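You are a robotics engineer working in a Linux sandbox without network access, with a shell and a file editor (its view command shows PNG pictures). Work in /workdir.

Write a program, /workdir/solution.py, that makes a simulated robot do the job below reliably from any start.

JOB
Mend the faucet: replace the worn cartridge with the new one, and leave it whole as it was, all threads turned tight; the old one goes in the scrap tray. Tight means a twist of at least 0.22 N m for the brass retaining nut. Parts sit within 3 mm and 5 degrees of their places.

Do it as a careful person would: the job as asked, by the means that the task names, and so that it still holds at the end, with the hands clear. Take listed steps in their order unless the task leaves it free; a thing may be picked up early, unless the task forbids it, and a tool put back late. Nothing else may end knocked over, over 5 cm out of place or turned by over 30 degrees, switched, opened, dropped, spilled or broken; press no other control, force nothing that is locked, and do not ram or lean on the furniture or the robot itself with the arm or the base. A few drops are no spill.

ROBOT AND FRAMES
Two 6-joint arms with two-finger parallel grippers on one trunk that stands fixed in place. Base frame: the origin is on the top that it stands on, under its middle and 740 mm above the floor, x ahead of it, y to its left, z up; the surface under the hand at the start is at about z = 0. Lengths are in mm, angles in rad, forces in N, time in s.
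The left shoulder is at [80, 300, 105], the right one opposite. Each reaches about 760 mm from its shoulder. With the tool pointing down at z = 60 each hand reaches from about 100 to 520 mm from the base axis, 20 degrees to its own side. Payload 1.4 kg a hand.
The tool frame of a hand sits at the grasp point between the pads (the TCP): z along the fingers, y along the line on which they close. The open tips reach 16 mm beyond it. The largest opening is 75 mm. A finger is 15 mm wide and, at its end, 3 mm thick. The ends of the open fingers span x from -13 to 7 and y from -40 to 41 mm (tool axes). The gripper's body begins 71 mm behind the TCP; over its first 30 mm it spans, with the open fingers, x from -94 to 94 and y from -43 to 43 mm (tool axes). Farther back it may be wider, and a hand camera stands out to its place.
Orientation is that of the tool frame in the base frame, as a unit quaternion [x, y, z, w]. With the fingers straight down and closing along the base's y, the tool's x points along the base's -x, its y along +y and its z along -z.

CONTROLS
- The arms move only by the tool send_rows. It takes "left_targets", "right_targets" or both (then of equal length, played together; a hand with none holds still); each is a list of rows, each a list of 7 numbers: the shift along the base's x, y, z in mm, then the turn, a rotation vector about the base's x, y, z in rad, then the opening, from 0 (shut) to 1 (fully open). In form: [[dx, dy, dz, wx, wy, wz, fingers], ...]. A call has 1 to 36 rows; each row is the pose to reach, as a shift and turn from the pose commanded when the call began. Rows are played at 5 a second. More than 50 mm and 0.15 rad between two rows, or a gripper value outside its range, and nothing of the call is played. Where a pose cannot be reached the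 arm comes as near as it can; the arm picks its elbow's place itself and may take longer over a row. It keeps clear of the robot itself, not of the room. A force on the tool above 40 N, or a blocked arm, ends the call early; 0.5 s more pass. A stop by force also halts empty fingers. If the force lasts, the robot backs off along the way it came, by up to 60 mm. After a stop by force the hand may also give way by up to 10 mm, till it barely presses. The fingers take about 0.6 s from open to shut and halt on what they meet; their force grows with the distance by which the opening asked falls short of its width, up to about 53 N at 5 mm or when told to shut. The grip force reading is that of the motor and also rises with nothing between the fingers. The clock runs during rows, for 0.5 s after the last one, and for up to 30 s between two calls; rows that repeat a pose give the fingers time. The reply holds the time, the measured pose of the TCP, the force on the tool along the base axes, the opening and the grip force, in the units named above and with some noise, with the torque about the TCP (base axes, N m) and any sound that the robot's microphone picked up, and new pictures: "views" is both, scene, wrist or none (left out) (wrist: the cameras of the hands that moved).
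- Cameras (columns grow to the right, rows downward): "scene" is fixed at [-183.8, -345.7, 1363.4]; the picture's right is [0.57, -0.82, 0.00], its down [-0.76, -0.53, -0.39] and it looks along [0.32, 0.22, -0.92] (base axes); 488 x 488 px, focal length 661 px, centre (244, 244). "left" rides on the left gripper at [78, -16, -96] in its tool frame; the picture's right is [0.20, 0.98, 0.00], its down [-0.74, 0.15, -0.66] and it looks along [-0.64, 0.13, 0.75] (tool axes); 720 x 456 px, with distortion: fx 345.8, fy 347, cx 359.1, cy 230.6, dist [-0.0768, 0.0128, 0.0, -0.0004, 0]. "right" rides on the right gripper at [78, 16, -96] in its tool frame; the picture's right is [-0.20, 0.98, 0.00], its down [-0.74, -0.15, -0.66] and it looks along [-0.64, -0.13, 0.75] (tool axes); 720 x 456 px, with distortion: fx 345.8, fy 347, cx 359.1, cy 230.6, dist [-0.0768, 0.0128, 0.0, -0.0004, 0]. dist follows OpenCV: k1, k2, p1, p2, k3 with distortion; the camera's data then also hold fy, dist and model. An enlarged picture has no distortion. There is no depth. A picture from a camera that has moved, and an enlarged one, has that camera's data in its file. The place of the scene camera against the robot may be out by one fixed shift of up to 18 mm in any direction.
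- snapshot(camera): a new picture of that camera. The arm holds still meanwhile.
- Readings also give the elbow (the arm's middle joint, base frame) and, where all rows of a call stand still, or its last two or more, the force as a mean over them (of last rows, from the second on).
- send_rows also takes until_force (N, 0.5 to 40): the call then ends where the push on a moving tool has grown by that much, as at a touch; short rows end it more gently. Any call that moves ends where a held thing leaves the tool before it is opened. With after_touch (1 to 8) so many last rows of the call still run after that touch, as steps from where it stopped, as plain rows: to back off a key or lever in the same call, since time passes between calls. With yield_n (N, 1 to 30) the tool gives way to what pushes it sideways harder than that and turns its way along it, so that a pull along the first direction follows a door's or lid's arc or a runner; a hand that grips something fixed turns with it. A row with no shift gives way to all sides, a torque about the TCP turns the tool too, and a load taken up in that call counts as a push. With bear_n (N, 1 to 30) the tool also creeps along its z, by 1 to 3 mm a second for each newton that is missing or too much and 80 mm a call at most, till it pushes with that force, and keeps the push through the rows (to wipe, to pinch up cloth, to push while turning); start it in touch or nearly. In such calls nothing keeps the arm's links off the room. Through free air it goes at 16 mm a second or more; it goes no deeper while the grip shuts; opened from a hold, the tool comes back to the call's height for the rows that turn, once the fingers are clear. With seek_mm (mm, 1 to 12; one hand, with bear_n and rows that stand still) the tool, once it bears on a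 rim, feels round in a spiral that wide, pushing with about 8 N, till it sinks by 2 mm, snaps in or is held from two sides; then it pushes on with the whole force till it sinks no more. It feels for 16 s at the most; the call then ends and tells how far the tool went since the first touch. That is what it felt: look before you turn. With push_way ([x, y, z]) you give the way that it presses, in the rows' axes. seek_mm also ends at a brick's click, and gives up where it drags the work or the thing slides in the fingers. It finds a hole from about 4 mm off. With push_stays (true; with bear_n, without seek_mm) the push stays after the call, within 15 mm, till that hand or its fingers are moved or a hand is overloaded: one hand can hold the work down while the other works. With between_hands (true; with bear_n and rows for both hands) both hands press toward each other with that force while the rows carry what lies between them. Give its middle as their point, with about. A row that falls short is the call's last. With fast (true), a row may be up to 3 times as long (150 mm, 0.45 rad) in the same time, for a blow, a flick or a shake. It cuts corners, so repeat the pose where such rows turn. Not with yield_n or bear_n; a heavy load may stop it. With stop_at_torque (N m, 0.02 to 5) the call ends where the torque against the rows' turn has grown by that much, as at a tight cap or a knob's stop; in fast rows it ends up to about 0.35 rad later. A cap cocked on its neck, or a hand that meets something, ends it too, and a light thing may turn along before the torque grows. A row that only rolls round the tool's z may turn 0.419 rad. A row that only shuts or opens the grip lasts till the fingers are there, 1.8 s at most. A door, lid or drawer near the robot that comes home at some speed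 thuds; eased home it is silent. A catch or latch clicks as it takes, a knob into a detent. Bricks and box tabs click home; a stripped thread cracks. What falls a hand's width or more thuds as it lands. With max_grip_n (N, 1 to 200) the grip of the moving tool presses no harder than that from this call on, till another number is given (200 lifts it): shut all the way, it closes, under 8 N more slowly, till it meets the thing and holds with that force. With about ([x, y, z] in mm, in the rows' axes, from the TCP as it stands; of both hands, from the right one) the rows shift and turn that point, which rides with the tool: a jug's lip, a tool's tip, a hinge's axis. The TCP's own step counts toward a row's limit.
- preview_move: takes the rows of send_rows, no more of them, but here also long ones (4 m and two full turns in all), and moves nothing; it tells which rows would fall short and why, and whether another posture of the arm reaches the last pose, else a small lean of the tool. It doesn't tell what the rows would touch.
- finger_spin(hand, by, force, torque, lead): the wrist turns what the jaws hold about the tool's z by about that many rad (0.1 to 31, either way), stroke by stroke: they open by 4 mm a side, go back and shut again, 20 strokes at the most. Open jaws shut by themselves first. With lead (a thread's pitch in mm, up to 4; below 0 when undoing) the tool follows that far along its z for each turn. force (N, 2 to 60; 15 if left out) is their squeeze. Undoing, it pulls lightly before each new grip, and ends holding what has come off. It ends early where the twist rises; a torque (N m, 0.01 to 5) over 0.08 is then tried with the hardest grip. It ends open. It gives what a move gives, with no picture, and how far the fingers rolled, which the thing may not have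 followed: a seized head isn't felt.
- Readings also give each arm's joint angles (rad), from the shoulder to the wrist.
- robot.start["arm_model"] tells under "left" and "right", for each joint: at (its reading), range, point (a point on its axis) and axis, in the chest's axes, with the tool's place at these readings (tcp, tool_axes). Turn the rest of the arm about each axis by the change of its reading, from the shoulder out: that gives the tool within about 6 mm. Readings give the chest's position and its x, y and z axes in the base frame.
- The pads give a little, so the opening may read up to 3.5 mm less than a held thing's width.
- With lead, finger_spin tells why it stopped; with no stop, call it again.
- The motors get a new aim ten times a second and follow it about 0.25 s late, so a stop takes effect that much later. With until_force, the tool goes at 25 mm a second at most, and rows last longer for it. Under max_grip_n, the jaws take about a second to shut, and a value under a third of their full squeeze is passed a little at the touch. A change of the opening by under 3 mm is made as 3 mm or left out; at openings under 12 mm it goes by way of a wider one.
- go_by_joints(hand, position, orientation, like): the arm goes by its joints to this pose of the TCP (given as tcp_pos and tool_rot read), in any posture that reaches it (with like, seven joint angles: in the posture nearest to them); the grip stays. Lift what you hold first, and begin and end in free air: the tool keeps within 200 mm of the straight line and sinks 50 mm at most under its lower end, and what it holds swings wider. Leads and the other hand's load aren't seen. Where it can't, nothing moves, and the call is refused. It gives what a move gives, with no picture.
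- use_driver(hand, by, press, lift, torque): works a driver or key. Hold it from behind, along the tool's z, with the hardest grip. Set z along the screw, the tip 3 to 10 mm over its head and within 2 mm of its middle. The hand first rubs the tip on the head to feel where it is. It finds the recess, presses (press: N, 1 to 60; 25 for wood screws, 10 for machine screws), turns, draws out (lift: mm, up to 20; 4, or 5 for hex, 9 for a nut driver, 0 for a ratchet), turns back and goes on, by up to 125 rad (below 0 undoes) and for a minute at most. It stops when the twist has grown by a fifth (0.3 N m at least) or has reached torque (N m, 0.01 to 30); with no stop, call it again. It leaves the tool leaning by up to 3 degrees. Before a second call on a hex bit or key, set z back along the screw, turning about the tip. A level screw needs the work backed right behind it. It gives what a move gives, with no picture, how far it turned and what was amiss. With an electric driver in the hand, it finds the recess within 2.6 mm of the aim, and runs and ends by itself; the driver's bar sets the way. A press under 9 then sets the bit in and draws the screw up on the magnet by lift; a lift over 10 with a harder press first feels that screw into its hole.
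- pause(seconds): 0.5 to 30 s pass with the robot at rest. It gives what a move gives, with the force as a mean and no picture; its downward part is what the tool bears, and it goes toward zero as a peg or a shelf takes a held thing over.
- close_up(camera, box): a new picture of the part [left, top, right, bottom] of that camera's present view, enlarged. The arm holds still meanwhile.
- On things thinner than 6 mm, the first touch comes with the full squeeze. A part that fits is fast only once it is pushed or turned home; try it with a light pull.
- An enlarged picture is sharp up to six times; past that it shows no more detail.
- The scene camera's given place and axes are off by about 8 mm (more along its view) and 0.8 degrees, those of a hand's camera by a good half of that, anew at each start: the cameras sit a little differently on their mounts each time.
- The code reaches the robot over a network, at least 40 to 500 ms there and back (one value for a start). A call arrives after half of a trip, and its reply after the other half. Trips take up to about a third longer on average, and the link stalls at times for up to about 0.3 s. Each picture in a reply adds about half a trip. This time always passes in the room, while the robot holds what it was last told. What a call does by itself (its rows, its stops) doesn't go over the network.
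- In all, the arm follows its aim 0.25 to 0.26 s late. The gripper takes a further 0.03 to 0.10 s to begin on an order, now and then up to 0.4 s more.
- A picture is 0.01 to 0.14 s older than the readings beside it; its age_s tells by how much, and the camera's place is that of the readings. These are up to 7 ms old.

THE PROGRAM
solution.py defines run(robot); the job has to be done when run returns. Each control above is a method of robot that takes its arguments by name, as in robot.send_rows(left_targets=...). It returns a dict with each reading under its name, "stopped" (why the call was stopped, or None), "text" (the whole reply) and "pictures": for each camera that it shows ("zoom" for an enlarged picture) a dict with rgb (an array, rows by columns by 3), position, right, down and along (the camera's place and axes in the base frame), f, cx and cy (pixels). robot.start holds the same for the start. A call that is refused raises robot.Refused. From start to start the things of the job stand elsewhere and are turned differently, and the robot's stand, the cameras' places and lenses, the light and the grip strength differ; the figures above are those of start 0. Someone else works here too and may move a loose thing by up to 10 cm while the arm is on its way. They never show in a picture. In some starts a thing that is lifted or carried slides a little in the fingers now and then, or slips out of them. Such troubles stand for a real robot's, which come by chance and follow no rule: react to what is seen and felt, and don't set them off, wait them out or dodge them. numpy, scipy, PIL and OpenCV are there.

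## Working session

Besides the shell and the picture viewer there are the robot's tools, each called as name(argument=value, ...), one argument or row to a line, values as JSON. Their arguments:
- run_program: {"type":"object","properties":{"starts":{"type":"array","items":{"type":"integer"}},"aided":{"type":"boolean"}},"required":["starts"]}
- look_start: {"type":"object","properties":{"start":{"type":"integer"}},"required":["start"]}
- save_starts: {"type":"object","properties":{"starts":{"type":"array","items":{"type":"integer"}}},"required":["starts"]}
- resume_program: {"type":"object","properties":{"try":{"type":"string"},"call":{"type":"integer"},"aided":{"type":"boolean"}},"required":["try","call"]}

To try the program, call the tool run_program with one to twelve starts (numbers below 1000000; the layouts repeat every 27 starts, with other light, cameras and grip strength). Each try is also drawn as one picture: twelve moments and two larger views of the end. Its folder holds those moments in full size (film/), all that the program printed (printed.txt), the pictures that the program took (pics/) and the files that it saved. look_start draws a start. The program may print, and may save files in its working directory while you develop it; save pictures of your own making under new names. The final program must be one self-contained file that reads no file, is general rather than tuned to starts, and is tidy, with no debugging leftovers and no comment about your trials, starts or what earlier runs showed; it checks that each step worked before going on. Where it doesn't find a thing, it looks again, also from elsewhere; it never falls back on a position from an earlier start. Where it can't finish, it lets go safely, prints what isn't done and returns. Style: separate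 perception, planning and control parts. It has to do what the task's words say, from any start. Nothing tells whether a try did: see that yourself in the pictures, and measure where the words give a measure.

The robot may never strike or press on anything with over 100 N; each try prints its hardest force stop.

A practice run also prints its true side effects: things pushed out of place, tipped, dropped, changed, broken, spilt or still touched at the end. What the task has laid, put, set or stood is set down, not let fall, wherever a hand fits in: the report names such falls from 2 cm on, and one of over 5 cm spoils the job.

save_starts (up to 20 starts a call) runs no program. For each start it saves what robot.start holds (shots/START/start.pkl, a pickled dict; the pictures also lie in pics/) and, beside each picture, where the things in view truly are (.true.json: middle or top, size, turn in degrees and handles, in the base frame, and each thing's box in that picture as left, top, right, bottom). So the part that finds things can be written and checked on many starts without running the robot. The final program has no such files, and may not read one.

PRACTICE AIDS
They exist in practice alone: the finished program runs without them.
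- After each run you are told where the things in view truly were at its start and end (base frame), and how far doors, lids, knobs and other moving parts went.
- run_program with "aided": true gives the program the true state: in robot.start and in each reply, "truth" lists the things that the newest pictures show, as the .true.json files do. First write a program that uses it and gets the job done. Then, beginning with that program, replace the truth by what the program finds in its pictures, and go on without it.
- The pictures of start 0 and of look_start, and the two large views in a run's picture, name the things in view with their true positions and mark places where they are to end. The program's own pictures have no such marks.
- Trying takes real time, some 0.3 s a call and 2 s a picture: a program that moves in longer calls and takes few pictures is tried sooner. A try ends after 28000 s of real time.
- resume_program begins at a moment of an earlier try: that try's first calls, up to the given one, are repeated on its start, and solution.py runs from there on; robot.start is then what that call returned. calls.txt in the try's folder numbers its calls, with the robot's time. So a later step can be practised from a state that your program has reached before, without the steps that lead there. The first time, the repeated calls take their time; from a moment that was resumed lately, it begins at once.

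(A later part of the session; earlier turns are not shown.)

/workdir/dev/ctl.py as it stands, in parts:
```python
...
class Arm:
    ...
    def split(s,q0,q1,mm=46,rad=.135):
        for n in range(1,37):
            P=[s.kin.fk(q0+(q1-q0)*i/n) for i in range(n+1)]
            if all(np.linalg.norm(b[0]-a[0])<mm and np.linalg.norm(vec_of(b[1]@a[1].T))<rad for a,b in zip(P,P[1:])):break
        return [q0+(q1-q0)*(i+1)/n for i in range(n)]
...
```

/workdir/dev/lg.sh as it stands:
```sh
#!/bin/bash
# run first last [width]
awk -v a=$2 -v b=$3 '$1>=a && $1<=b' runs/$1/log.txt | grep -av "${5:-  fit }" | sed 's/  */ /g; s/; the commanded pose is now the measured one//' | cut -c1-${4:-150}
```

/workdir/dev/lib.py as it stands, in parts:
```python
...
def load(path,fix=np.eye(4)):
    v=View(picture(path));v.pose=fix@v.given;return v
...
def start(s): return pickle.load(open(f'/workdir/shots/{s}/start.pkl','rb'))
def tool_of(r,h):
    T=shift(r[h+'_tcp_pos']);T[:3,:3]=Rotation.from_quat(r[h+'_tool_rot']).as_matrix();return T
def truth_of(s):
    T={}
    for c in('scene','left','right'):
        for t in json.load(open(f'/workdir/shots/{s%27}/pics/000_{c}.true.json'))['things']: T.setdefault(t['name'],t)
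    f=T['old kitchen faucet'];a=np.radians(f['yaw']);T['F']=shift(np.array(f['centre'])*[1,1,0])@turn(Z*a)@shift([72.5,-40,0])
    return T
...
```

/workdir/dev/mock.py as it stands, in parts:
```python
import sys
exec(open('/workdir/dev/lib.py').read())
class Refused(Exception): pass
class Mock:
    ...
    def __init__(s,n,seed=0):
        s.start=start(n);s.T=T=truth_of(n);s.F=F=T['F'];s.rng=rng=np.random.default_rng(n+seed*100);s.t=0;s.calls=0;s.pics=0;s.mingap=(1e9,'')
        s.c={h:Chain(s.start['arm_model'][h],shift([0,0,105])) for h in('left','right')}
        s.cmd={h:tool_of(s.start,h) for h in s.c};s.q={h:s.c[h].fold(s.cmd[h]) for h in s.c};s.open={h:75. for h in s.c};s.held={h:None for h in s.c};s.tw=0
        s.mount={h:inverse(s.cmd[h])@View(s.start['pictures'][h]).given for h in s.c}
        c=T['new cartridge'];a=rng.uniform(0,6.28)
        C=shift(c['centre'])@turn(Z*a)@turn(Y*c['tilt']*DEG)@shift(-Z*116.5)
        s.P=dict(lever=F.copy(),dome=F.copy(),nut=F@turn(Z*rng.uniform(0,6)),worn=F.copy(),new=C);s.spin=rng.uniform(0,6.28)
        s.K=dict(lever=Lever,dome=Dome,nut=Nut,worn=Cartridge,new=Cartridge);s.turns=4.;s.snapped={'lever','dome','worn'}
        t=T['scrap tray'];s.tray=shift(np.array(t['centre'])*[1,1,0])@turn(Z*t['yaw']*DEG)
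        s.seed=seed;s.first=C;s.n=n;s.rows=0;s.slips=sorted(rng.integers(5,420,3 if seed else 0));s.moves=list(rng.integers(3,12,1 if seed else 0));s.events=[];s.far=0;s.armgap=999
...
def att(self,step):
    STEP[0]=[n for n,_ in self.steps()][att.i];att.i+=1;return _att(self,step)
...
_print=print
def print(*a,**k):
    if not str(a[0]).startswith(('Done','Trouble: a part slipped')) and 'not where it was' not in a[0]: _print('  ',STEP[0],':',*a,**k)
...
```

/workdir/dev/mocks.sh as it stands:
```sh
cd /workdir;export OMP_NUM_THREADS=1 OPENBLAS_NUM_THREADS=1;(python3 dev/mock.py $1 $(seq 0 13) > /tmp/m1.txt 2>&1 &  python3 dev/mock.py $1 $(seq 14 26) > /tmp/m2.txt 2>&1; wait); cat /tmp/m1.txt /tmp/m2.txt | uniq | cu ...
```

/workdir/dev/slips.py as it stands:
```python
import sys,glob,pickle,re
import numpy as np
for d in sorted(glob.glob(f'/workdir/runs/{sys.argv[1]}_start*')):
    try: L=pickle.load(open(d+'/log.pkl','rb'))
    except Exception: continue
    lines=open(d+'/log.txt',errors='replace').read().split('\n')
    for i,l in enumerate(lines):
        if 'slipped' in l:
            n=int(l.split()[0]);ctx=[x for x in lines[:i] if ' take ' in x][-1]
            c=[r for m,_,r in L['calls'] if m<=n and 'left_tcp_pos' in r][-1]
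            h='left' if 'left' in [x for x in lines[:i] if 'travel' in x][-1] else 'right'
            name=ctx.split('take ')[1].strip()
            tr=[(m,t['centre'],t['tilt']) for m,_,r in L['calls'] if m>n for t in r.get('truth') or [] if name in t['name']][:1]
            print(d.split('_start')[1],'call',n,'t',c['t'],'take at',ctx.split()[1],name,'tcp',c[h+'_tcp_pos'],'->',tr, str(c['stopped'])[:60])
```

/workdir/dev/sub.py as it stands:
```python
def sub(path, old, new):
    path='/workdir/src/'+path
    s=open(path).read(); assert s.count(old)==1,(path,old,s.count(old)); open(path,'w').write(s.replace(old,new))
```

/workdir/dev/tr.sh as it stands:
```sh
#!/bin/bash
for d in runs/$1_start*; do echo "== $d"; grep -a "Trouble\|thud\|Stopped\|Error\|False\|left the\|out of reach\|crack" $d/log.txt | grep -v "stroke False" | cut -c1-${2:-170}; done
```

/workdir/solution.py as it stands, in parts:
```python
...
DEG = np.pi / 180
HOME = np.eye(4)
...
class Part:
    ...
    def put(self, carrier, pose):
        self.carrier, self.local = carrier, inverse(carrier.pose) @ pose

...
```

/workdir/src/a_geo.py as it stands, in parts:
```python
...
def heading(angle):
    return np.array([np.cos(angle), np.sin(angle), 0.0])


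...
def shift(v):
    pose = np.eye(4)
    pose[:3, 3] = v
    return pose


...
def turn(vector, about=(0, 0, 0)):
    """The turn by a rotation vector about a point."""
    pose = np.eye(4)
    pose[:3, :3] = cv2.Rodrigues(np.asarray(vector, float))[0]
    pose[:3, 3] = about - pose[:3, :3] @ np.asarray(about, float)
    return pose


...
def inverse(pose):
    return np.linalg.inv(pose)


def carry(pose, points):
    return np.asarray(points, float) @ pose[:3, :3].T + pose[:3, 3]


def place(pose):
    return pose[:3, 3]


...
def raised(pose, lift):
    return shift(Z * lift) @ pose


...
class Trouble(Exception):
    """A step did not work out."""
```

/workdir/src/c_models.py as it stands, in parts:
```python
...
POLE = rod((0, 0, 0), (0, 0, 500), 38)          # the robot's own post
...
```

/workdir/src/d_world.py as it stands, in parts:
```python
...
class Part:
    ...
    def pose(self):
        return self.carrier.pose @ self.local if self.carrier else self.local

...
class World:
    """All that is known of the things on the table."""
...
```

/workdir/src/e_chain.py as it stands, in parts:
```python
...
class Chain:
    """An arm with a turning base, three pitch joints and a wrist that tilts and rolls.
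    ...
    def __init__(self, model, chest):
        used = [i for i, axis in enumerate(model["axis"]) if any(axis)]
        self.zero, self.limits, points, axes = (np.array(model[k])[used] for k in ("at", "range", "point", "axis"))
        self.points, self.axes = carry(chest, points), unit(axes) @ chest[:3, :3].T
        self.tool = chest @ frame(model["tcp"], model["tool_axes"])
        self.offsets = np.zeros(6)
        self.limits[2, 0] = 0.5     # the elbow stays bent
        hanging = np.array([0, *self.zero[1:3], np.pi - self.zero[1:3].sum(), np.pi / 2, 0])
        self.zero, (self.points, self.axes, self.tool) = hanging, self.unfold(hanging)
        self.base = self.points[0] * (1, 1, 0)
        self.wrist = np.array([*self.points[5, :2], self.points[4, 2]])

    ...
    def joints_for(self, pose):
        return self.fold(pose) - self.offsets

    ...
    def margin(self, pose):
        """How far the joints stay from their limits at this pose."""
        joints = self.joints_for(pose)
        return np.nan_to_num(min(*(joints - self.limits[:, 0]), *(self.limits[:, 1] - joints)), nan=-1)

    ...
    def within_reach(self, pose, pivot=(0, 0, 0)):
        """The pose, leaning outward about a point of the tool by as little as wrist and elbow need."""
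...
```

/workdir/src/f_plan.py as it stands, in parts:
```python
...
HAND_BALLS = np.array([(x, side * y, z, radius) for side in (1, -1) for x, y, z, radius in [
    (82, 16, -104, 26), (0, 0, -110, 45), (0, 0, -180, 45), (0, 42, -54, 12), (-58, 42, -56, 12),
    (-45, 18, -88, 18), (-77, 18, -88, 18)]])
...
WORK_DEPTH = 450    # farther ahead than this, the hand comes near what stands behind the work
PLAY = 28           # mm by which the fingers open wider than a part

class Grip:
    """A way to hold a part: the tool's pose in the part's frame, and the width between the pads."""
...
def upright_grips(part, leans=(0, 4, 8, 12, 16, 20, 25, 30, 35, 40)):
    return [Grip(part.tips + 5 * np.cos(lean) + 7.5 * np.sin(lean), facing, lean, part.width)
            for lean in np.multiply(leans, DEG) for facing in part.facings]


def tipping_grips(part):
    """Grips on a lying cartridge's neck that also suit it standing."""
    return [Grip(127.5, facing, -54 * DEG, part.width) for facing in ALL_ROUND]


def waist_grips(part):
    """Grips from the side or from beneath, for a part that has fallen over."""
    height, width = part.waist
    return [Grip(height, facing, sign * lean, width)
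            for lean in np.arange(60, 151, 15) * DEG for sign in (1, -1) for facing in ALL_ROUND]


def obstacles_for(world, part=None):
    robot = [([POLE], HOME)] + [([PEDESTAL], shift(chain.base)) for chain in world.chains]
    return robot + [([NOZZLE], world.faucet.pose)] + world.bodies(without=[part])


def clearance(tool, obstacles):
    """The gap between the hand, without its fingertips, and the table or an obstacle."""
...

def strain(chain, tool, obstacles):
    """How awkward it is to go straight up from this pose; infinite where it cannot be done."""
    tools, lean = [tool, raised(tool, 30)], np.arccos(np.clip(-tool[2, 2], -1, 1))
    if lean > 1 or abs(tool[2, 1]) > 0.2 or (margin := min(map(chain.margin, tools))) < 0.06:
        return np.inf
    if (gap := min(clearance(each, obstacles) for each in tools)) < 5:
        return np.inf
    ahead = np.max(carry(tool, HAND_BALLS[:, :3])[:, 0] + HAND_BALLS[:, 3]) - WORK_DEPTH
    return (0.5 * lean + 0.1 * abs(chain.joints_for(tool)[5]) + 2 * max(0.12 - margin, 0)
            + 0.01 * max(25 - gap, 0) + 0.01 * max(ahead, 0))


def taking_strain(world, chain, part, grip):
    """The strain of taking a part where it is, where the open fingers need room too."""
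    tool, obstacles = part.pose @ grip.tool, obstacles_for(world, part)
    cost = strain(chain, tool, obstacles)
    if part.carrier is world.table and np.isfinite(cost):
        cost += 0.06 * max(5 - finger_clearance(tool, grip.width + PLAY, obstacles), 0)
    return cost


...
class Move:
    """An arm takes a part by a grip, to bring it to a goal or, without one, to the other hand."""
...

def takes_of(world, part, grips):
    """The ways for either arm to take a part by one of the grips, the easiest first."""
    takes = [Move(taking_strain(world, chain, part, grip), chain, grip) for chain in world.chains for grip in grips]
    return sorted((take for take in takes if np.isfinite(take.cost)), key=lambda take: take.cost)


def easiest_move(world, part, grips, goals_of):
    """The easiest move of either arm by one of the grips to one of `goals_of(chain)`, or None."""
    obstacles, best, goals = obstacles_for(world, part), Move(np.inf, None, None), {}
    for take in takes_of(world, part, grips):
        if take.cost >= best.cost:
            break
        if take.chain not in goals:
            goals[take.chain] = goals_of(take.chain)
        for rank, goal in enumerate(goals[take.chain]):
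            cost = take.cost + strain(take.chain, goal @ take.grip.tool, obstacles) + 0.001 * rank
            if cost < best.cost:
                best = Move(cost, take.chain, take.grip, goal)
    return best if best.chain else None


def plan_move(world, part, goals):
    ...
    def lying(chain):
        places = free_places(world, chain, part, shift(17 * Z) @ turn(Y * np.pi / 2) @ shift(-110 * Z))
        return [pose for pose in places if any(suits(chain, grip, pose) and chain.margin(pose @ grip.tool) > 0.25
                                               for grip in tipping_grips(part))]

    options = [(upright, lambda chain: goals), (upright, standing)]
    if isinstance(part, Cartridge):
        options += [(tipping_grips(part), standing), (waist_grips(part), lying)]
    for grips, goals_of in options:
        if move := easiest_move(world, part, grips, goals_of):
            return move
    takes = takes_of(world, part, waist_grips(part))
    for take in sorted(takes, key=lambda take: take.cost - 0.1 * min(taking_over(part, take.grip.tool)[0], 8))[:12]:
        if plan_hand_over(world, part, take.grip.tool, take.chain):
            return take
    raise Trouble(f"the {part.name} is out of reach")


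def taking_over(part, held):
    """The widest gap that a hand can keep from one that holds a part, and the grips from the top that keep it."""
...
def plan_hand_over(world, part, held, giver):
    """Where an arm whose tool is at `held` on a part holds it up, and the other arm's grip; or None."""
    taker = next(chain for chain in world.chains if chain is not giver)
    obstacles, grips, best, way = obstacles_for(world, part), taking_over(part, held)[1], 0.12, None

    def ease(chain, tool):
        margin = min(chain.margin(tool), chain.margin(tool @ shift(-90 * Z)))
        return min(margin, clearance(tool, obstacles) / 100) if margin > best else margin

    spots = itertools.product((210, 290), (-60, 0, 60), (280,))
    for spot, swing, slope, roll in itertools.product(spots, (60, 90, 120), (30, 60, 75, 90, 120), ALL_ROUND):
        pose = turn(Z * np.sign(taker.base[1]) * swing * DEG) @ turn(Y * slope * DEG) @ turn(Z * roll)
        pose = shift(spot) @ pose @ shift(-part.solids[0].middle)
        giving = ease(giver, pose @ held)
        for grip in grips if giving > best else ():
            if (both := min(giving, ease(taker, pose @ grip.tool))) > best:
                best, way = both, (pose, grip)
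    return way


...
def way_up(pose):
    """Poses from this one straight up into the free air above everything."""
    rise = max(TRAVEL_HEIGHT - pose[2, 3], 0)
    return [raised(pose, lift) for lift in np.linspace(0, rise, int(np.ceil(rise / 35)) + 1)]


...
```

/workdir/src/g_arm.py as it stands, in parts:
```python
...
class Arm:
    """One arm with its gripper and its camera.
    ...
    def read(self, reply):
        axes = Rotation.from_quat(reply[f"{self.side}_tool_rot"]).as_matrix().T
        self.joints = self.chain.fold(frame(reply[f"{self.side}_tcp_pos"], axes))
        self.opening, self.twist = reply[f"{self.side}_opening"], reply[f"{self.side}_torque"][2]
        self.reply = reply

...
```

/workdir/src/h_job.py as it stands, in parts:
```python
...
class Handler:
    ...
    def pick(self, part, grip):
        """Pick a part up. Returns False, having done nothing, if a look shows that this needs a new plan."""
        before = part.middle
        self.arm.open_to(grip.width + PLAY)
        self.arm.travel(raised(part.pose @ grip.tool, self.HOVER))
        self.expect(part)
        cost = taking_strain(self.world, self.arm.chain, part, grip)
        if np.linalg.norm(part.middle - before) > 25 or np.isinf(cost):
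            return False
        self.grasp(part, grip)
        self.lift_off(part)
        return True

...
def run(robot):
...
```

```bash
cd /workdir; cat > dev/t41.py <<'E'
import sys
sys.argv=['x'];exec(open('/workdir/dev/mock.py').read().split("if __name__")[0])
_pm=plan_move
def plan_move(world,part,goals):
    try: return _pm(world,part,goals)
    except Trouble:
        _print('FAIL',part.name,'in faucet frame',carry(inverse(world.faucet.pose),part.middle),'faucet',place(world.faucet.pose),'axis',part.pose[:3,2], 'carrier',part.carrier)
        for nm,g in(('up',upright_grips(part)),('tip',tipping_grips(part)),('waist',waist_grips(part))):
            T=takes_of(world,part,g);_print(nm,len(T),[(round(t.cost,2),t.chain.base[1]) for t in T[:3]])
            for c in world.chains:
                R=[]
                for k in g:
                    tool=part.pose@k.tool
                    if tool[2,2]<-.54 and abs(tool[2,1])<.2: R.append((round(float(min(c.margin(tool),c.margin(raised(tool,30)))),2),round(float(clearance(tool,obstacles_for(world,part))))))
                _print('   ',c.base[1],sorted(R,key=lambda r:-min(r[0]*100,r[1]))[:4])
        raise SystemExit
for n in (7,13,23,2):
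    M=Mock(n,1);att.i=0;G=[]
    try: run(M)
    except SystemExit: pass
_cl=Mock.send_rows
def sr(s,**k):
    g0=s.mingap[0];r=_cl(s,**k)
    if s.mingap[0]<min(g0,0): h=[x for x in k if 'targets' in x][0][:-8];_print(s.n,s.mingap,h,G[-3:],place(s.tool(h)),[f.name for f in __import__('traceback').extract_stack()][-7:-1])
    return r
Mock.send_rows=sr
for n in (1,6):
    M=Mock(n,1);att.i=0;G=[];run(M)
E
python3 dev/t41.py 2>&1 | cut -c1-250
```

```text
   unscrew the nut : Trouble: the nut is not to be seen on the faucet.
   put the new cartridge in : Trouble: the new cartridge is not to be seen on the faucet.
FAIL new cartridge in faucet frame [-34.22 -63.67  17.  ] faucet [ 214.85 -183.49    0.  ] axis [0.71 0.7  0.  ] carrier <__main__.Table object at 0x7fc6b466a510>
up 0 []
    -300.1 [(-0.15, -41), (-0.09, -45)]
    299.9 [(0.15, -41), (0.16, -45)]
tip 0 []
    -300.1 [(-0.92, -23)]
    299.9 [(0.71, -23)]
waist 0 []
    -300.1 [(0.32, -17), (0.18, -20), (0.45, -24), (-0.42, -33)]
    299.9 [(0.01, -17), (0.33, -17), (0.61, -18), (0.06, -20)]
   put the new cartridge in : Trouble: the new cartridge is not to be seen on the faucet.
FAIL new cartridge in faucet frame [70.28 58.74 17.  ] faucet [ 172.6  -158.68   -0.  ] axis [ 0.99 -0.15  0.  ] carrier <__main__.Table object at 0x7fc6b22007d0>
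up 0 []
    -300.0 [(-0.03, -25), (-0.08, -27)]
    300.0 [(-1.0, -27), (-1.0, -25)]
tip 0 []
    -300.0 [(-0.78, 7)]
    300.0 [(-1.0, 7)]
waist 0 []
    -300.0 [(0.21, 3), (0.33, 2), (0.43, -18), (0.14, -19)]
    300.0 [(-0.09, -26), (0.23, -29), (-1.0, 3), (-1.0, -8)]
FAIL nut in faucet frame [-224.31   16.19   14.52] faucet [148.76 -78.11   0.  ] axis [0. 0. 1.] carrier <__main__.Table object at 0x7fc6b2200a50>
up 0 []
    -299.9 [(0.37, 0), (0.42, -4), (0.32, -8), (-0.08, -7)]
    300.1 [(0.5, 3), (0.91, -2), (0.82, -2), (0.49, -2)]
tip 0 []
    -299.9 [(0.09, -6), (0.52, -20), (0.07, -20), (0.42, -20)]
    300.1 [(0.15, -6), (0.48, -6), (0.53, -6), (0.07, -6)]
waist 0 []
    -299.9 []
    300.1 []
FAIL dome in faucet frame [-23.22 -82.02  25.  ] faucet [209.27  -0.76  -0.  ] axis [ 0.07 -1.    0.  ] carrier <__main__.Table object at 0x7fc6b4957950>
up 0 []
    -299.9 [(-0.63, 10), (-0.65, 0)]
    300.1 [(-1.0, 0), (-1.0, 10)]
tip 0 []
    -299.9 [(0.56, 0)]
    300.1 [(-1.01, 0)]
waist 0 []
    -299.9 [(0.7, 5), (0.68, 3), (0.42, 0), (0.14, -9)]
    300.1 [(0.08, 5), (0.39, 0), (0.7, -9), (0.75, -10)]
1 (np.float64(-9.8), 'screw the nut on tight') left ['ln4', '<nut90@270,368,0>', 'ln90'] [248.39   8.43 249.95] ['fetch', 'advance', 'take_over', 'travel', 'follow', 'play']
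6 (np.float64(-2.9), 'stand the new cartridge up') left ['rn90', '(301,-234)', 'ln54'] [ 288.9  -211.64   23.77] ['pick', 'grasp', 'grasp', 'reach_for', 'settle', 'play']
6 (np.float64(-41.7), 'stand the new cartridge up') left ['ln54', '(108,132)', '<new90@115,145,0>'] [110.56 145.21 152.56] ['advance', 'sd', 'set_down', 'travel', 'follow', 'play']
6 (np.float64(-59.1), 'put the new cartridge in') left ['(230,-266)', 'ln54', '(108,132)'] [ 98.1  132.16  91.39] ['advance', 'sd', 'set_down', 'travel', 'follow', 'play']
```

```bash
cd /workdir; python3 dev/slips.py 029 | cut -c1-220; bash dev/tr.sh 029 140 | head -70
```

```text
28 call 253 t 429.8 take at t=418 nut tcp [280.9, 519.5, 74.4] -> [(254, [275.0, 507.0, 11.0], 0)] stopped in row 9 (left hand): the held thing left the tool; 
30 call 51 t 91.0 take at t=76 new cartridge tcp [291.3, -448.4, 91.0] -> [(52, [235.0, -431.0, 18.0], 90)] stopped in row 19 (right hand): the held thing left the tool
30 call 83 t 134.0 take at t=124 dome tcp [234.8, -107.1, 175.8] -> [(84, [237.0, -115.0, 130.0], 0)] stopped in row 7 (right hand): the held thing left the tool;
36 call 52 t 113.9 take at t=94 new cartridge tcp [417.4, -352.3, 209.2] -> [(53, [443.0, -366.0, 18.0], 90)] stopped in row 5 (right hand): the held thing left the tool;
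36 call 65 t 134.7 take at t=122 lever tcp [239.8, -432.0, 213.2] -> [(66, [287.0, -418.0, 11.0], 3)] stopped in row 9 (right hand): the held thing left the tool;
41 call 68 t 110.2 take at t=104 new cartridge tcp [222.6, -357.8, 49.1] -> [(69, [230.0, -374.0, 17.0], 90)] stopped in row 5 (right hand): the held thing left the tool;
48 call 138 t 260.1 take at t=144 the dome off. tcp [99.8, 105.4, 90.2] -> [] stopped in row 23 (left hand): the held thing left the tool;
== runs/029_start27
34 t=60 Trouble: the faucet is not to be seen from close by.
46 t=78     ! send_rows right hand out of reach, approached as far as the arm can: row 1 (row 1: the arm would meet the other arm; short by 
46 t=78 Trouble: a pose is out of reach.
62 t=101     ! send_rows right hand out of reach, approached as far as the arm can: row 1 (row 1: the arm would meet the other arm; short by
62 t=101 Trouble: a pose is out of reach.
66 t=104 Stopped: a pose is out of reach. Not done: survey the table, stand the new cartridge up, take the lever off, take the dome off, uns
68 t=107     ! send_rows left hand out of reach, approached as far as the arm can: row 1 (row 1: the arm would meet the other arm; short by 
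== runs/029_start28
253 t=430     ! send_rows stopped in row 9 (left hand): the held thing left the tool; the commanded pose is now the measured one
253 t=430 Trouble: a part slipped from the fingers.
== runs/029_start30
51 t=91     ! send_rows heard: thud | stopped in row 19 (right hand): the held thing left the tool; the commanded pose is now the measured o
51 t=91 Trouble: a part slipped from the fingers.
83 t=134     ! send_rows heard: pop | stopped in row 7 (right hand): the held thing left the tool; the commanded pose is now the measured on
83 t=134 Trouble: a part slipped from the fingers.
211 t=337     see new cartridge False [284.3 -449.0 49.2] tilt 0 T [239.0, -432.0, 16.0] yaw -160.0 tilt 101 z [-14.0, 45.0]
311 t=469     see nut False [101.0 -109.6 18.7] tilt 0 T [149.0, -174.0, 11.0] yaw -18.0 tilt 0 z [0.0, 22.0]
321 t=484 Trouble: the nut is not to be found.
326 t=491     see nut False [101.0 -109.6 18.7] tilt 0 T [149.0, -174.0, 11.0] yaw -18.0 tilt 0 z [0.0, 22.0]
336 t=506 Trouble: the nut is not to be found.
341 t=512     see nut False [101.0 -109.6 18.7] tilt 0 T [149.0, -174.0, 11.0] yaw -18.0 tilt 0 z [0.0, 22.0]
351 t=527 Trouble: the nut is not to be found.
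353 t=529 Stopped: the nut is not to be found. Not done: put the nut on, tighten the nut, put the dome on, put the lever on.
== runs/029_start32
187 t=365 Trouble: the scrap tray is not to be seen.
232 t=437 Trouble: the scrap tray is not to be seen.
279 t=516 Trouble: the scrap tray is not to be seen.
281 t=519 Stopped: the scrap tray is not to be seen. Not done: put the worn cartridge in the tray, put the new cartridge in, seat the new ca
== runs/029_start34
168 t=298 Trouble: stopped in row 28 (right hand): the arm was blocked (forearm on something outside); the commanded pose is now the measure
169 t=299 Stopped: stopped in row 3 (right hand): the arm was blocked; the commanded pose is now the measured one. Not done: unscrew the nut
== runs/029_start36
52 t=114     ! send_rows stopped in row 5 (right hand): the held thing left the tool; the commanded pose is now the measured one
52 t=114 Trouble: a part slipped from the fingers.
65 t=135     ! send_rows heard: thud | stopped in row 9 (right hand): the held thing left the tool; the commanded pose is now the measured o
65 t=135 Trouble: a part slipped from the fingers.
194 t=396     see new cartridge False [422.9 -355.0 49.2] tilt 0 T [443.0, -366.0, 18.0] yaw 101.0 tilt 90 z [0.0, 35.0]
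204 t=413 Trouble: the new cartridge is not to be found.
209 t=420     see new cartridge False [422.9 -355.0 49.2] tilt 0 T [443.0, -366.0, 18.0] yaw 101.0 tilt 90 z [0.0, 35.0]
219 t=437 Trouble: the new cartridge is not to be found.
224 t=445     see new cartridge False [422.9 -355.0 49.2] tilt 0 T [443.0, -366.0, 18.0] yaw 101.0 tilt 90 z [0.0, 35.0]
234 t=462 Trouble: the new cartridge is not to be found.
236 t=465 Stopped: the new cartridge is not to be found. Not done: put the new cartridge in, seat the new cartridge, put the nut on, tighten
== runs/029_start41
68 t=110     ! send_rows stopped in row 5 (right hand): the held thing left the tool; the commanded pose is now the measured one
68 t=110 Trouble: a part slipped from the fingers.
== runs/029_start45
312 t=676     see dome False [364.9 477.1 8.0] tilt 1 T [437.0, 483.0, 14.0] yaw -47.0 tilt 0 z [0.0, 28.0]
322 t=694 Trouble: the dome is not to be found.
327 t=702     see dome False [364.9 477.1 8.0] tilt 1 T [437.0, 483.0, 14.0] yaw -47.0 tilt 0 z [0.0, 28.0]
337 t=721 Trouble: the dome is not to be found.
342 t=729     see dome False [364.9 477.1 8.0] tilt 1 T [437.0, 483.0, 14.0] yaw -47.0 tilt 0 z [0.0, 28.0]
352 t=748 Trouble: the dome is not to be found.
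354 t=751 Stopped: the dome is not to be found. Not done: put the dome on, put the lever on.
== runs/029_start48
138 t=260     ! send_rows heard: thud | stopped in row 23 (left hand): the held thing left the tool; the commanded pose is now the measured 
138 t=260 Trouble: a part slipped from the fingers.
== runs/029_start53
326 t=550     see dome False [158.5 -104.0 14.7] tilt 0 T [185.0, -51.0, 14.0] yaw -61.0 tilt 0 z [0.0, 28.0]
336 t=565 Trouble: the dome is not to be found.
341 t=572     see dome False [158.5 -104.0 14.7] tilt 0 T [185.0, -51.0, 14.0] yaw -61.0 tilt 0 z [0.0, 28.0]
351 t=588 Trouble: the dome is not to be found.
356 t=594     see dome False [158.5 -104.0 14.7] tilt 0 T [185.0, -51.0, 14.0] yaw -61.0 tilt 0 z [0.0, 28.0]
366 t=610 Trouble: the dome is not to be found.
368 t=612 Stopped: the dome is not to be found. Not done: put the dome on, put the lever on.
```

```bash
cd /workdir; cat > /tmp/ed.py <<'E'
exec(open('/workdir/dev/sub.py').read())
sub('f_plan.py','def strain(chain, tool, obstacles):','def strain(chain, tool, obstacles, room=ROOMY):')
sub('f_plan.py','for each in tools)) < 5:','for each in tools)) < room:')
sub('f_plan.py','''PLAY = 28 ''','''ROOMY, SNUG = 5, -6     # gaps round the hand's generous outline: the usual least, and the very least
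PLAY = 28 ''')
sub('f_plan.py','def taking_strain(world, chain, part, grip):','def taking_strain(world, chain, part, grip, room):')
sub('f_plan.py','    cost = strain(chain, tool, obstacles)\n','    cost = strain(chain, tool, obstacles, room)\n')
sub('f_plan.py','def takes_of(world, part, grips):','def takes_of(world, part, grips, room):')
sub('f_plan.py','''    takes = [Move(taking_strain(world, chain, part, grip), chain, grip) for chain in world.chains for grip in grips]
''','''    takes = [Move(taking_strain(world, chain, part, grip, room), chain, grip)
             for chain in world.chains for grip in grips]
''')
sub('f_plan.py','''def easiest_move(world, part, grips, goals_of):
    """The easiest move of either arm by one of the grips to one of `goals_of(chain)`, or None."""''','''def easiest_move(world, part, takes, goals_of):
    """The easiest move from one of the takes to one of `goals_of(chain)`, or None."""''')
sub('f_plan.py','    for take in takes_of(world, part, grips):\n','    for take in takes:\n')
s=open('/workdir/src/f_plan.py').read()
a=s.index('    for grips, goals_of in options:');b=s.index('    raise Trouble(f"the {part.name} is out of reach")')
s=s[:a]+'''    for room in (ROOMY, SNUG):
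        for grips, goals_of in options:
            if move := easiest_move(world, part, takes_of(world, part, grips, room), goals_of):
                return move
        takes = takes_of(world, part, waist_grips(part), room)
        takes.sort(key=lambda take: take.cost - 0.1 * min(taking_over(part, take.grip.tool)[0], 8))
        for take in takes[:12]:
            if plan_hand_over(world, part, take.grip.tool, take.chain):
                return take
'''+s[b:]
open('/workdir/src/f_plan.py','w').write(s)
sub('h_job.py','taking_strain(self.world, self.arm.chain, part, grip)','taking_strain(self.world, self.arm.chain, part, grip, SNUG - 2)')
E
python3 /tmp/ed.py; cat > dev/t42.py <<'E'
exec(open('/workdir/dev/lib.py').read())
rng=np.random.default_rng(0);S=start(0);chains=[Chain(S['arm_model'][h],shift([0,0,105])) for h in('right','left')]
def skew(part):
    out=[]
    for g in waist_grips(part):
        for a in (-35,35):
            k=Grip(0,0,0,g.width);k.tool=g.tool
            out.append((g,a))
    return out
res={}
for it in range(240):
    w=World(chains);F=truth_of(rng.integers(27))['F'];w.faucet.pose=w.faucet.steady=F
    kind=['new','nut','dome','lever'][it%4];p=getattr(w,kind)
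    for q in w.parts:
        if q is not w.worn: q.carrier=None
    while 1:
        f=rng.uniform(45,130)*heading(rng.uniform(0,6.3));e=max(abs(f[0]+70)-120,abs(f[1]-40)-90)
        if -8<e<22 or (f[0]<0 and f[0]>-70 and abs(f[1])<30): continue
        xy=carry(F,f);g=30*(e<0)
        if np.linalg.norm(xy)>70:break
    a=rng.uniform(0,6.3)
    pose=shift(xy+(g+17)*Z)@turn(Z*a)@turn(Y*np.pi/2)@shift(-Z*101) if kind=='new' else shift(xy+g*Z)@turn(Z*a)@p.rest
    p.put(w.table,pose)
    gr=tipping_grips(p)+waist_grips(p) if kind=='new' else upright_grips(p)
    r=[bool(takes_of(w,p,gr,room)) for room in (5,-6,-12)]
    if kind=='new':
        ok=False
        for s in (-35,35):
            p.put(w.table,turn(Z*s*DEG,carry(pose,Z*101))@pose);ok|=bool(takes_of(w,p,waist_grips(p),0))
        r.append(ok or r[1])
    res.setdefault(kind,[]).append(r)
    if not r[1]: print(kind,f.round(),xy.round(),r)
for k,v in res.items(): print(k,np.mean(v,0))
E
python3 dev/t42.py; bash dev/lg.sh 029_start27 40 70 330 | grep -a "meet the\|travel" | tail -8
```

```text
new [-60. -41.   0.] [152. 128.   0.] [False, False, True, True]
dome [122. -23.   0.] [ 159. -283.    0.] [False, False, True]
new [100. -80.   0.] [  94. -274.    0.] [False, False, False, False]
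lever [ 81. -37.   0.] [ 145. -242.    0.] [False, False, True]
new [ 37. -41.   0.] [ 210. -157.    0.] [False, False, True, True]
lever [ 35. -37.   0.] [ 207. -140.    0.] [False, False, True]
new [-84.  -5.   0.] [290. -59.   0.] [False, False, True, False]
nut [86. -5.  0.] [ 146. -241.    0.] [False, False, True]
new [116. -58.   0.] [ 106. -144.    0.] [False, False, True, True]
new [ 55. -87.   0.] [34. 92.  0.] [False, False, True, True]
new [-20.  41.   0.] [ 343. -117.    0.] [False, False, False, False]
new [-100.  -21.    0.] [208. 107.   0.] [False, False, True, True]
lever [ 45. -76.   0.] [ 141. -233.    0.] [False, False, True]
new [-116.   45.    0.] [211.  13.   0.] [False, False, True, True]
lever [40. 51.  0.] [ 365. -141.    0.] [False, False, False]
new [ 27. -89.   0.] [ 64. -49.   0.] [False, False, False, False]
dome [113. -52.   0.] [ 117. -295.    0.] [False, False, False]
lever [  49. -107.    0.] [  84. -217.    0.] [False, False, False]
new [0.67 0.83 0.95 0.93]
nut [0.85 0.98 1.  ]
dome [0.95 0.97 0.98]
lever [0.67 0.92 0.97]
44 t=77 travel right [268 -180 225] [-2.6 1.6 -1.6 0.1 0.4 0.7]
46 t=78 ! send_rows right hand out of reach, approached as far as the arm can: row 1 (row 1: the arm would meet the other arm; short by 8.0 mm and 0.035 rad) | the left wrist leant on something, up to 5 N
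54 t=92 travel right [180 -508 225] [-0.4 0.3 -0.1 -0.1 0.3 -0.2]
56 t=95 travel right [268 -420 225] [1.5 -0.6 -1.7 0.8 0.2 0.6]
58 t=97 travel right [300 -300 225] [0.4 1.1 0.9 0.2 0.1 0.3]
60 t=99 travel right [268 -180 225] [-2.6 0.0 -0.0 -0.3 -0.2 1.0]
62 t=101 ! send_rows right hand out of reach, approached as far as the arm can: row 1 (row 1: the arm would meet the other arm; short by 8.0 mm and 0.035 rad) | the left wrist leant on something, up to 5 N
68 t=107 ! send_rows left hand out of reach, approached as far as the arm can: row 1 (row 1: the arm would meet the other arm; short by 35.0 mm and 0.122 rad) | the left wrist leant on something, up to 5 N
```

```bash
cd /workdir; cat > /tmp/t.py <<'E'
exec(open('/workdir/dev/lib.py').read())
L=pickle.load(open('runs/029_start27/log.pkl','rb'))
for n,name,r in L['calls']:
    if n in(44,46,62,68):
        B=[carry(tool_of(r,h),HAND_BALLS[:,:3]) for h in('left','right')]
        g=np.linalg.norm(B[0][:,None]-B[1],axis=2)-HAND_BALLS[:,3]-HAND_BALLS[:,3:]
        print(n,r['left_tcp_pos'],r['right_tcp_pos'],g.min(),np.unravel_index(g.argmin(),g.shape),r['left_elbow'],r['right_elbow'])
E
python3 /tmp/t.py
```

```text
44 [205.6, -150.3, 220.2] [260.2, -176.9, 224.4] -19.277711873980067 (np.int64(1), np.int64(0)) [101.0, 119.9, 311.2] [26.0, -303.0, 362.8]
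46 [204.5, -146.3, 219.2] [249.9, -161.0, 224.4] -31.25114074117967 (np.int64(1), np.int64(0)) [101.0, 119.9, 311.2] [27.0, -306.1, 363.9]
62 [203.7, -144.6, 219.2] [250.7, -161.7, 226.0] -29.82481195367017 (np.int64(1), np.int64(0)) [101.0, 118.9, 311.1] [25.0, -306.0, 363.2]
68 [203.9, -144.3, 219.0] [250.6, -161.7, 225.9] -29.619650270365682 (np.int64(1), np.int64(0)) [101.0, 121.0, 312.1] [25.0, -306.0, 363.2]
```

```bash
cd /workdir; cat > /tmp/ed.py <<'E'
exec(open('/workdir/dev/sub.py').read())
sub('f_plan.py','''ROOMY, SNUG = 5, -6     # gaps round the hand's generous outline: the usual least, and the very least
''','''ROOMS = 5, -4, -12  # least gaps round the hand's generous outline: as a rule, and where nothing else will do
''')
sub('f_plan.py','room=ROOMY','room=ROOMS[0]')
sub('f_plan.py','for room in (ROOMY, SNUG):','for room in ROOMS:')
sub('h_job.py','SNUG - 2','ROOMS[-1] - 2')
E
python3 /tmp/ed.py; cat > dev/t41.py <<'E'
import sys
sys.argv=['x'];exec(open('/workdir/dev/mock.py').read().split("if __name__")[0])
_tr=Arm.travel
def tr(s,pose):
    if np.linalg.norm(place(pose)[:2]-(108,132))<30 or M.n==1 and abs(pose[1,3])<120 and pose[2,3]>240:
        _print(s.side,'from',place(s.pose),s.joints)
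        for p in way_up(s.pose)[-1:]+way_up(pose)[::-1]:
            q=s.chain.within_reach(p,s.pivot);_print('  ',place(q),q[:3,2],s.chain.joints_for(q),round(clearance(q,[([POLE],HOME)])))
    _tr(s,pose)
Arm.travel=tr
M=Mock(6,0);att.i=0;G=[];run(M)
M=Mock(1,1);att.i=0;G=[];run(M)
E
python3 dev/t41.py 2>&1 | cut -c1-250 | tail -42
```

```text
left from [271.05 367.64  73.25] [-0.12 -0.24  2.24  1.14  1.57 -1.9 ]
   [268.58 367.34 215.19] [ 0.23  0.03 -0.97] [-0.12 -0.41  1.82  1.5   1.57 -1.9 ] 244
   [203.01  -9.78 279.86] [ 0.87 -0.5  -0.  ] [ 1.46 -0.62  2.59 -0.39  2.51  1.57] 10
```

```bash
cd /workdir; sed -i 's/^M=Mock(6,0).*/M=Mock(6,1);att.i=0;G=[];run(M);_print(G,M.mingap)/; $d' dev/t41.py; python3 dev/t41.py 2>&1 | cut -c1-350 | tail -32
```

```text
   [127.14 168.49 197.7 ] [ 0.45 -0.5  -0.74] [ 2.19 -0.8   2.24  1.5   2.29 -0.69] 103
   [120.66 159.37 175.84] [ 0.56 -0.35 -0.75] [ 2.19 -0.59  2.28  1.5   2.29 -0.69] 81
   [110.53 145.13 152.02] [ 0.7  -0.15 -0.69] [ 2.19 -0.27  2.29  1.51  2.29 -0.69] 57
   [101.25 132.07 122.31] [ 0.81 -0.   -0.59] [ 2.19  0.05  2.28  1.48  2.29 -0.69] 43
   [101.25 132.07  91.42] [ 0.81 -0.   -0.59] [ 2.19  0.13  2.35  1.34  2.29 -0.69] 43
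left from [129.98 165.45  69.97] [ 0.67 -0.57  2.47  1.19  0.94 -1.51]
   [127.73 167.24 213.54] [-0.12 -0.66 -0.75] [ 0.67 -0.78  2.01  1.5   0.94 -1.5 ] 147
   [125.89 168.57 198.62] [ 0.44 -0.51 -0.74] [ 2.2  -0.8   2.23  1.51  2.29 -0.69] 103
   [119.22 159.35 176.53] [ 0.55 -0.36 -0.75] [ 2.2  -0.6   2.28  1.51  2.29 -0.69] 81
   [108.88 145.05 152.35] [ 0.7  -0.16 -0.7 ] [ 2.2  -0.27  2.29  1.51  2.29 -0.69] 57
   [ 99.13 131.58 122.27] [ 0.81 -0.   -0.59] [ 2.2   0.06  2.28  1.48  2.29 -0.69] 42
   [ 99.13 131.58  91.36] [ 0.81 -0.   -0.59] [ 2.2   0.13  2.34  1.34  2.29 -0.69] 42
right from [ 268.97 -414.2   214.93] [-0.5  -0.08  1.52  1.5   1.57 -0.  ]
   [ 268.97 -414.2   215.  ] [ 0.17 -0.09 -0.98] [-0.5  -0.08  1.52  1.51  1.57 -0.  ] 256
   [107.3  128.09 214.4 ] [ 0.02  0.37 -0.93] [ 1.47  0.59  0.68  1.5   1.56 -0.1 ] 26
   [107.39 128.98 180.84] [ 0.01  0.28 -0.96] [ 1.47  0.65  0.72  1.49  1.56 -0.1 ] 29
   [107.49 129.9  147.19] [ 0.    0.18 -0.98] [ 1.47  0.73  0.73  1.51  1.56 -0.1 ] 32
   [107.54 130.39 113.4 ] [-0.    0.14 -0.99] [ 1.47  0.74  0.84  1.43  1.56 -0.1 ] 34
left from [ 211.73 -247.77   67.1 ] [1.36 0.89 0.83 0.87 1.9  0.48]
   [ 211.51 -246.73  205.23] [ 0.45 -0.56 -0.69] [1.36 0.8  0.53 1.06 1.9  0.48] 112
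   [125.27 169.48 198.16] [ 0.43 -0.52 -0.74] [ 2.2  -0.81  2.23  1.5   2.28 -0.68] 104
   [118.67 160.41 176.13] [ 0.54 -0.36 -0.76] [ 2.2  -0.61  2.28  1.5   2.28 -0.68] 82
   [108.23 146.04 152.16] [ 0.69 -0.16 -0.71] [ 2.2  -0.28  2.29  1.51  2.28 -0.68] 57
   [ 98.17 132.2  122.09] [ 0.81  0.   -0.59] [ 2.2   0.06  2.28  1.48  2.28 -0.68] 42
   [ 98.17 132.2   91.12] [ 0.81  0.   -0.59] [ 2.2   0.13  2.34  1.35  2.28 -0.68] 42
right from [ 268.59 -413.99  215.22] [-0.5  -0.08  1.52  1.51  1.57 -0.  ]
   [ 268.59 -413.99  215.22] [ 0.17 -0.09 -0.98] [-0.5  -0.08  1.52  1.51  1.57 -0.  ] 256
   [107.43 128.4  214.39] [ 0.02  0.37 -0.93] [ 1.47  0.59  0.68  1.49  1.56 -0.1 ] 27
   [107.52 129.29 180.83] [ 0.01  0.28 -0.96] [ 1.47  0.65  0.72  1.49  1.56 -0.1 ] 29
   [107.62 130.21 147.19] [ 0.    0.19 -0.98] [ 1.47  0.73  0.72  1.51  1.56 -0.1 ] 32
   [107.67 130.7  113.4 ] [-0.    0.14 -0.99] [ 1.47  0.74  0.84  1.43  1.56 -0.1 ] 34
['rn90', '(301,-234)', 'ln54', '(108,132)', '<new90@115,145,0>', 'ln54', '(108,132)', 'rl16', '(302,-230)', 'rd4', '(204,-532)', '<dome@225,-473,0>', '(184,-560)', 'lw12', '(251,237)', 'rn8', '<new90@123,-130,0>', 'rn120', '(230,-266)', 'ln54', '(108,132)', 'rn8', '<nut@140,-492,0>', 'rn4', 'rd4', 'rl16'] (np.float64(-59.1), 'put the new cartridge 
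```

```bash
cd /workdir; cat > /tmp/ed.py <<'E'
exec(open('/workdir/dev/sub.py').read())
sub('e_chain.py','''        self.limits[2, 0] = 0.5     # the elbow stays bent
''','''        self.limits[0], self.limits[2, 0] = (-1.55, 1.55), 0.5    # the arm stays ahead of the post, its elbow bent
''')
sub('f_plan.py','(210, 290), (-60','(240, 310), (-60')
E
python3 /tmp/ed.py; bash dev/mocks.sh 2 330 | sed 's/ [rl][nldw][0-9]*\b//g; s/ ([-0-9]*,[-0-9]*)//g'
```

```text
0 OK 22s t=906 21.2 452 76 <dome180@192,-494,0> ld0H <worn90@346,-85,0> <new@368,-374,0> <new90@372,-425,0>
   put the new cartridge in : Trouble: the new cartridge is not to be seen on the faucet.
1 OK 24s t=829 -0.9 400 179 <new90@127,154,0> <new90@236,359,0> <new90@285,494,0> <new@235,252,0>
2 OK 17s t=772 7.7 406 37 <dome90@318,-270,0> ld0H <dome180@136,-97,0> ld0H <worn90@234,440,0> <new@310,-270,0>
3 OK 17s t=809 -4.1 412 101 <dome180@127,-85,0> rd0H <nut180@198,-178,0> <nut@199,-178,0> <new90@309,-246,0>
   put the new cartridge in : Trouble: the new cartridge is not to be seen on the faucet.
4 OK 17s t=778 21.7 439 147 <dome90@318,-197,0> <dome@359,-183,0> <worn90@290,306,0> <new90@231,-181,0>
5 OK 18s t=795 16.8 412 98 <lever180@295,-328,0> ll0H <lever@145,-119,0> <nut@269,-175,0> <lever180@133,-124,0> rl0H
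6 OK 16s t=884 -3.0 441 80 <new90@289,-389,0> <new90@313,-290,0> <nut90@368,-389,0> ln0H <new@130,167,0>
7 OK 18s t=809 -1.2 418 102 <new90@261,-262,0> <new90@206,-488,0> <new90@250,-468,0> <new@336,-444,0>
8 OK 16s t=800 11.1 400 65 <lever180@357,200,0> rl0H <worn90@309,349,0> <nut180@179,139,0> rn0H
9 OK 18s t=859 20.6 494 89 <new90@442,-378,0> <new@331,-446,0> <nut180@267,-486,0> ln0H <nut180@146,-34,0> rn0H
10 OK 20s t=925 1.1 450 153 <new90@334,-316,0> <new@255,-366,0> <new90@349,-202,0> <new90@234,-396,0>
11 OK 19s t=849 6.5 451 203 <new@395,-398,0> <new90@393,-402,0> <new90@289,-383,0> <new90@358,-370,0>
12 OK 21s t=905 7.1 413 74 <lever90@291,-114,0> ll0H <new@416,-275,0> <new90@157,-60,0> ln0H <new90@154,-63,0>
13 OK 16s t=854 11.1 407 112 <dome@182,-238,0> <new90@239,-251,0> <new@245,-311,0> <nut180@112,-90,0> rn0H
14 OK 24s t=941 11.9 404 34 <new90@243,-137,0> <lever90@135,-106,0> ll0H <worn90@241,-70,0> <worn@272,-128,0>
15 OK 30s t=906 10.3 450 75 <dome180@276,-123,0> ld0H <new@346,-449,0> <new90@275,-123,0> <new90@193,-226,0>
16 OK 15s t=810 4.8 454 28 <dome@179,-493,0> <nut90@358,-372,0> ln0H <new90@142,-116,0> <nut@229,233,0>
17 OK 17s t=816 15.8 452 40 <nut180@254,-184,0> ln0H <nut@350,15,0> <nut180@385,14,0> <nut90@351,10,0> rn0H
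18 OK 19s t=1074 6.2 417 41 <new@329,-317,0> <nut90@121,-64,0> ln0H <dome@299,370,0> <dome180@280,222,0> rd0H
19 OK 14s t=658 9.5 401 176 <new90@204,-56,0> <new@200,-72,0>
20 OK 21s t=868 -7.1 433 169 <new@222,-469,0> <new90@154,-124,0> <new90@163,-133,0> <new90@142,-428,0>
21 OK 17s t=788 -2.6 405 36 <dome90@293,-58,0> <dome90@167,-104,0> ld0H <new@269,-187,0> <new90@212,-77,0>
22 OK 19s t=815 8.3 457 113 <new90@173,-73,0> <nut180@150,-43,0> <nut180@159,-54,0> ln0H <dome@197,-425,0>
23 OK 18s t=829 -4.0 444 154 <worn90@134,-166,0> <worn90@398,-433,0> <worn90@111,104,0> <worn@132,59,0>
24 OK 15s t=712 -1.7 412 75 <dome90@205,-242,0> <dome180@211,-260,0> ld0H <nut@274,-321,0>
25 OK 14s t=773 1.1 384 58 <dome@248,-207,0> <nut180@250,-498,0> ln0H <nut90@162,-174,0> ln0H <nut@271,166,0>
26 OK 18s t=739 5.7 423 158 <dome@246,-227,0> <lever@279,-393,0> <lever180@278,-410,0> <lever@224,-122,0>
```

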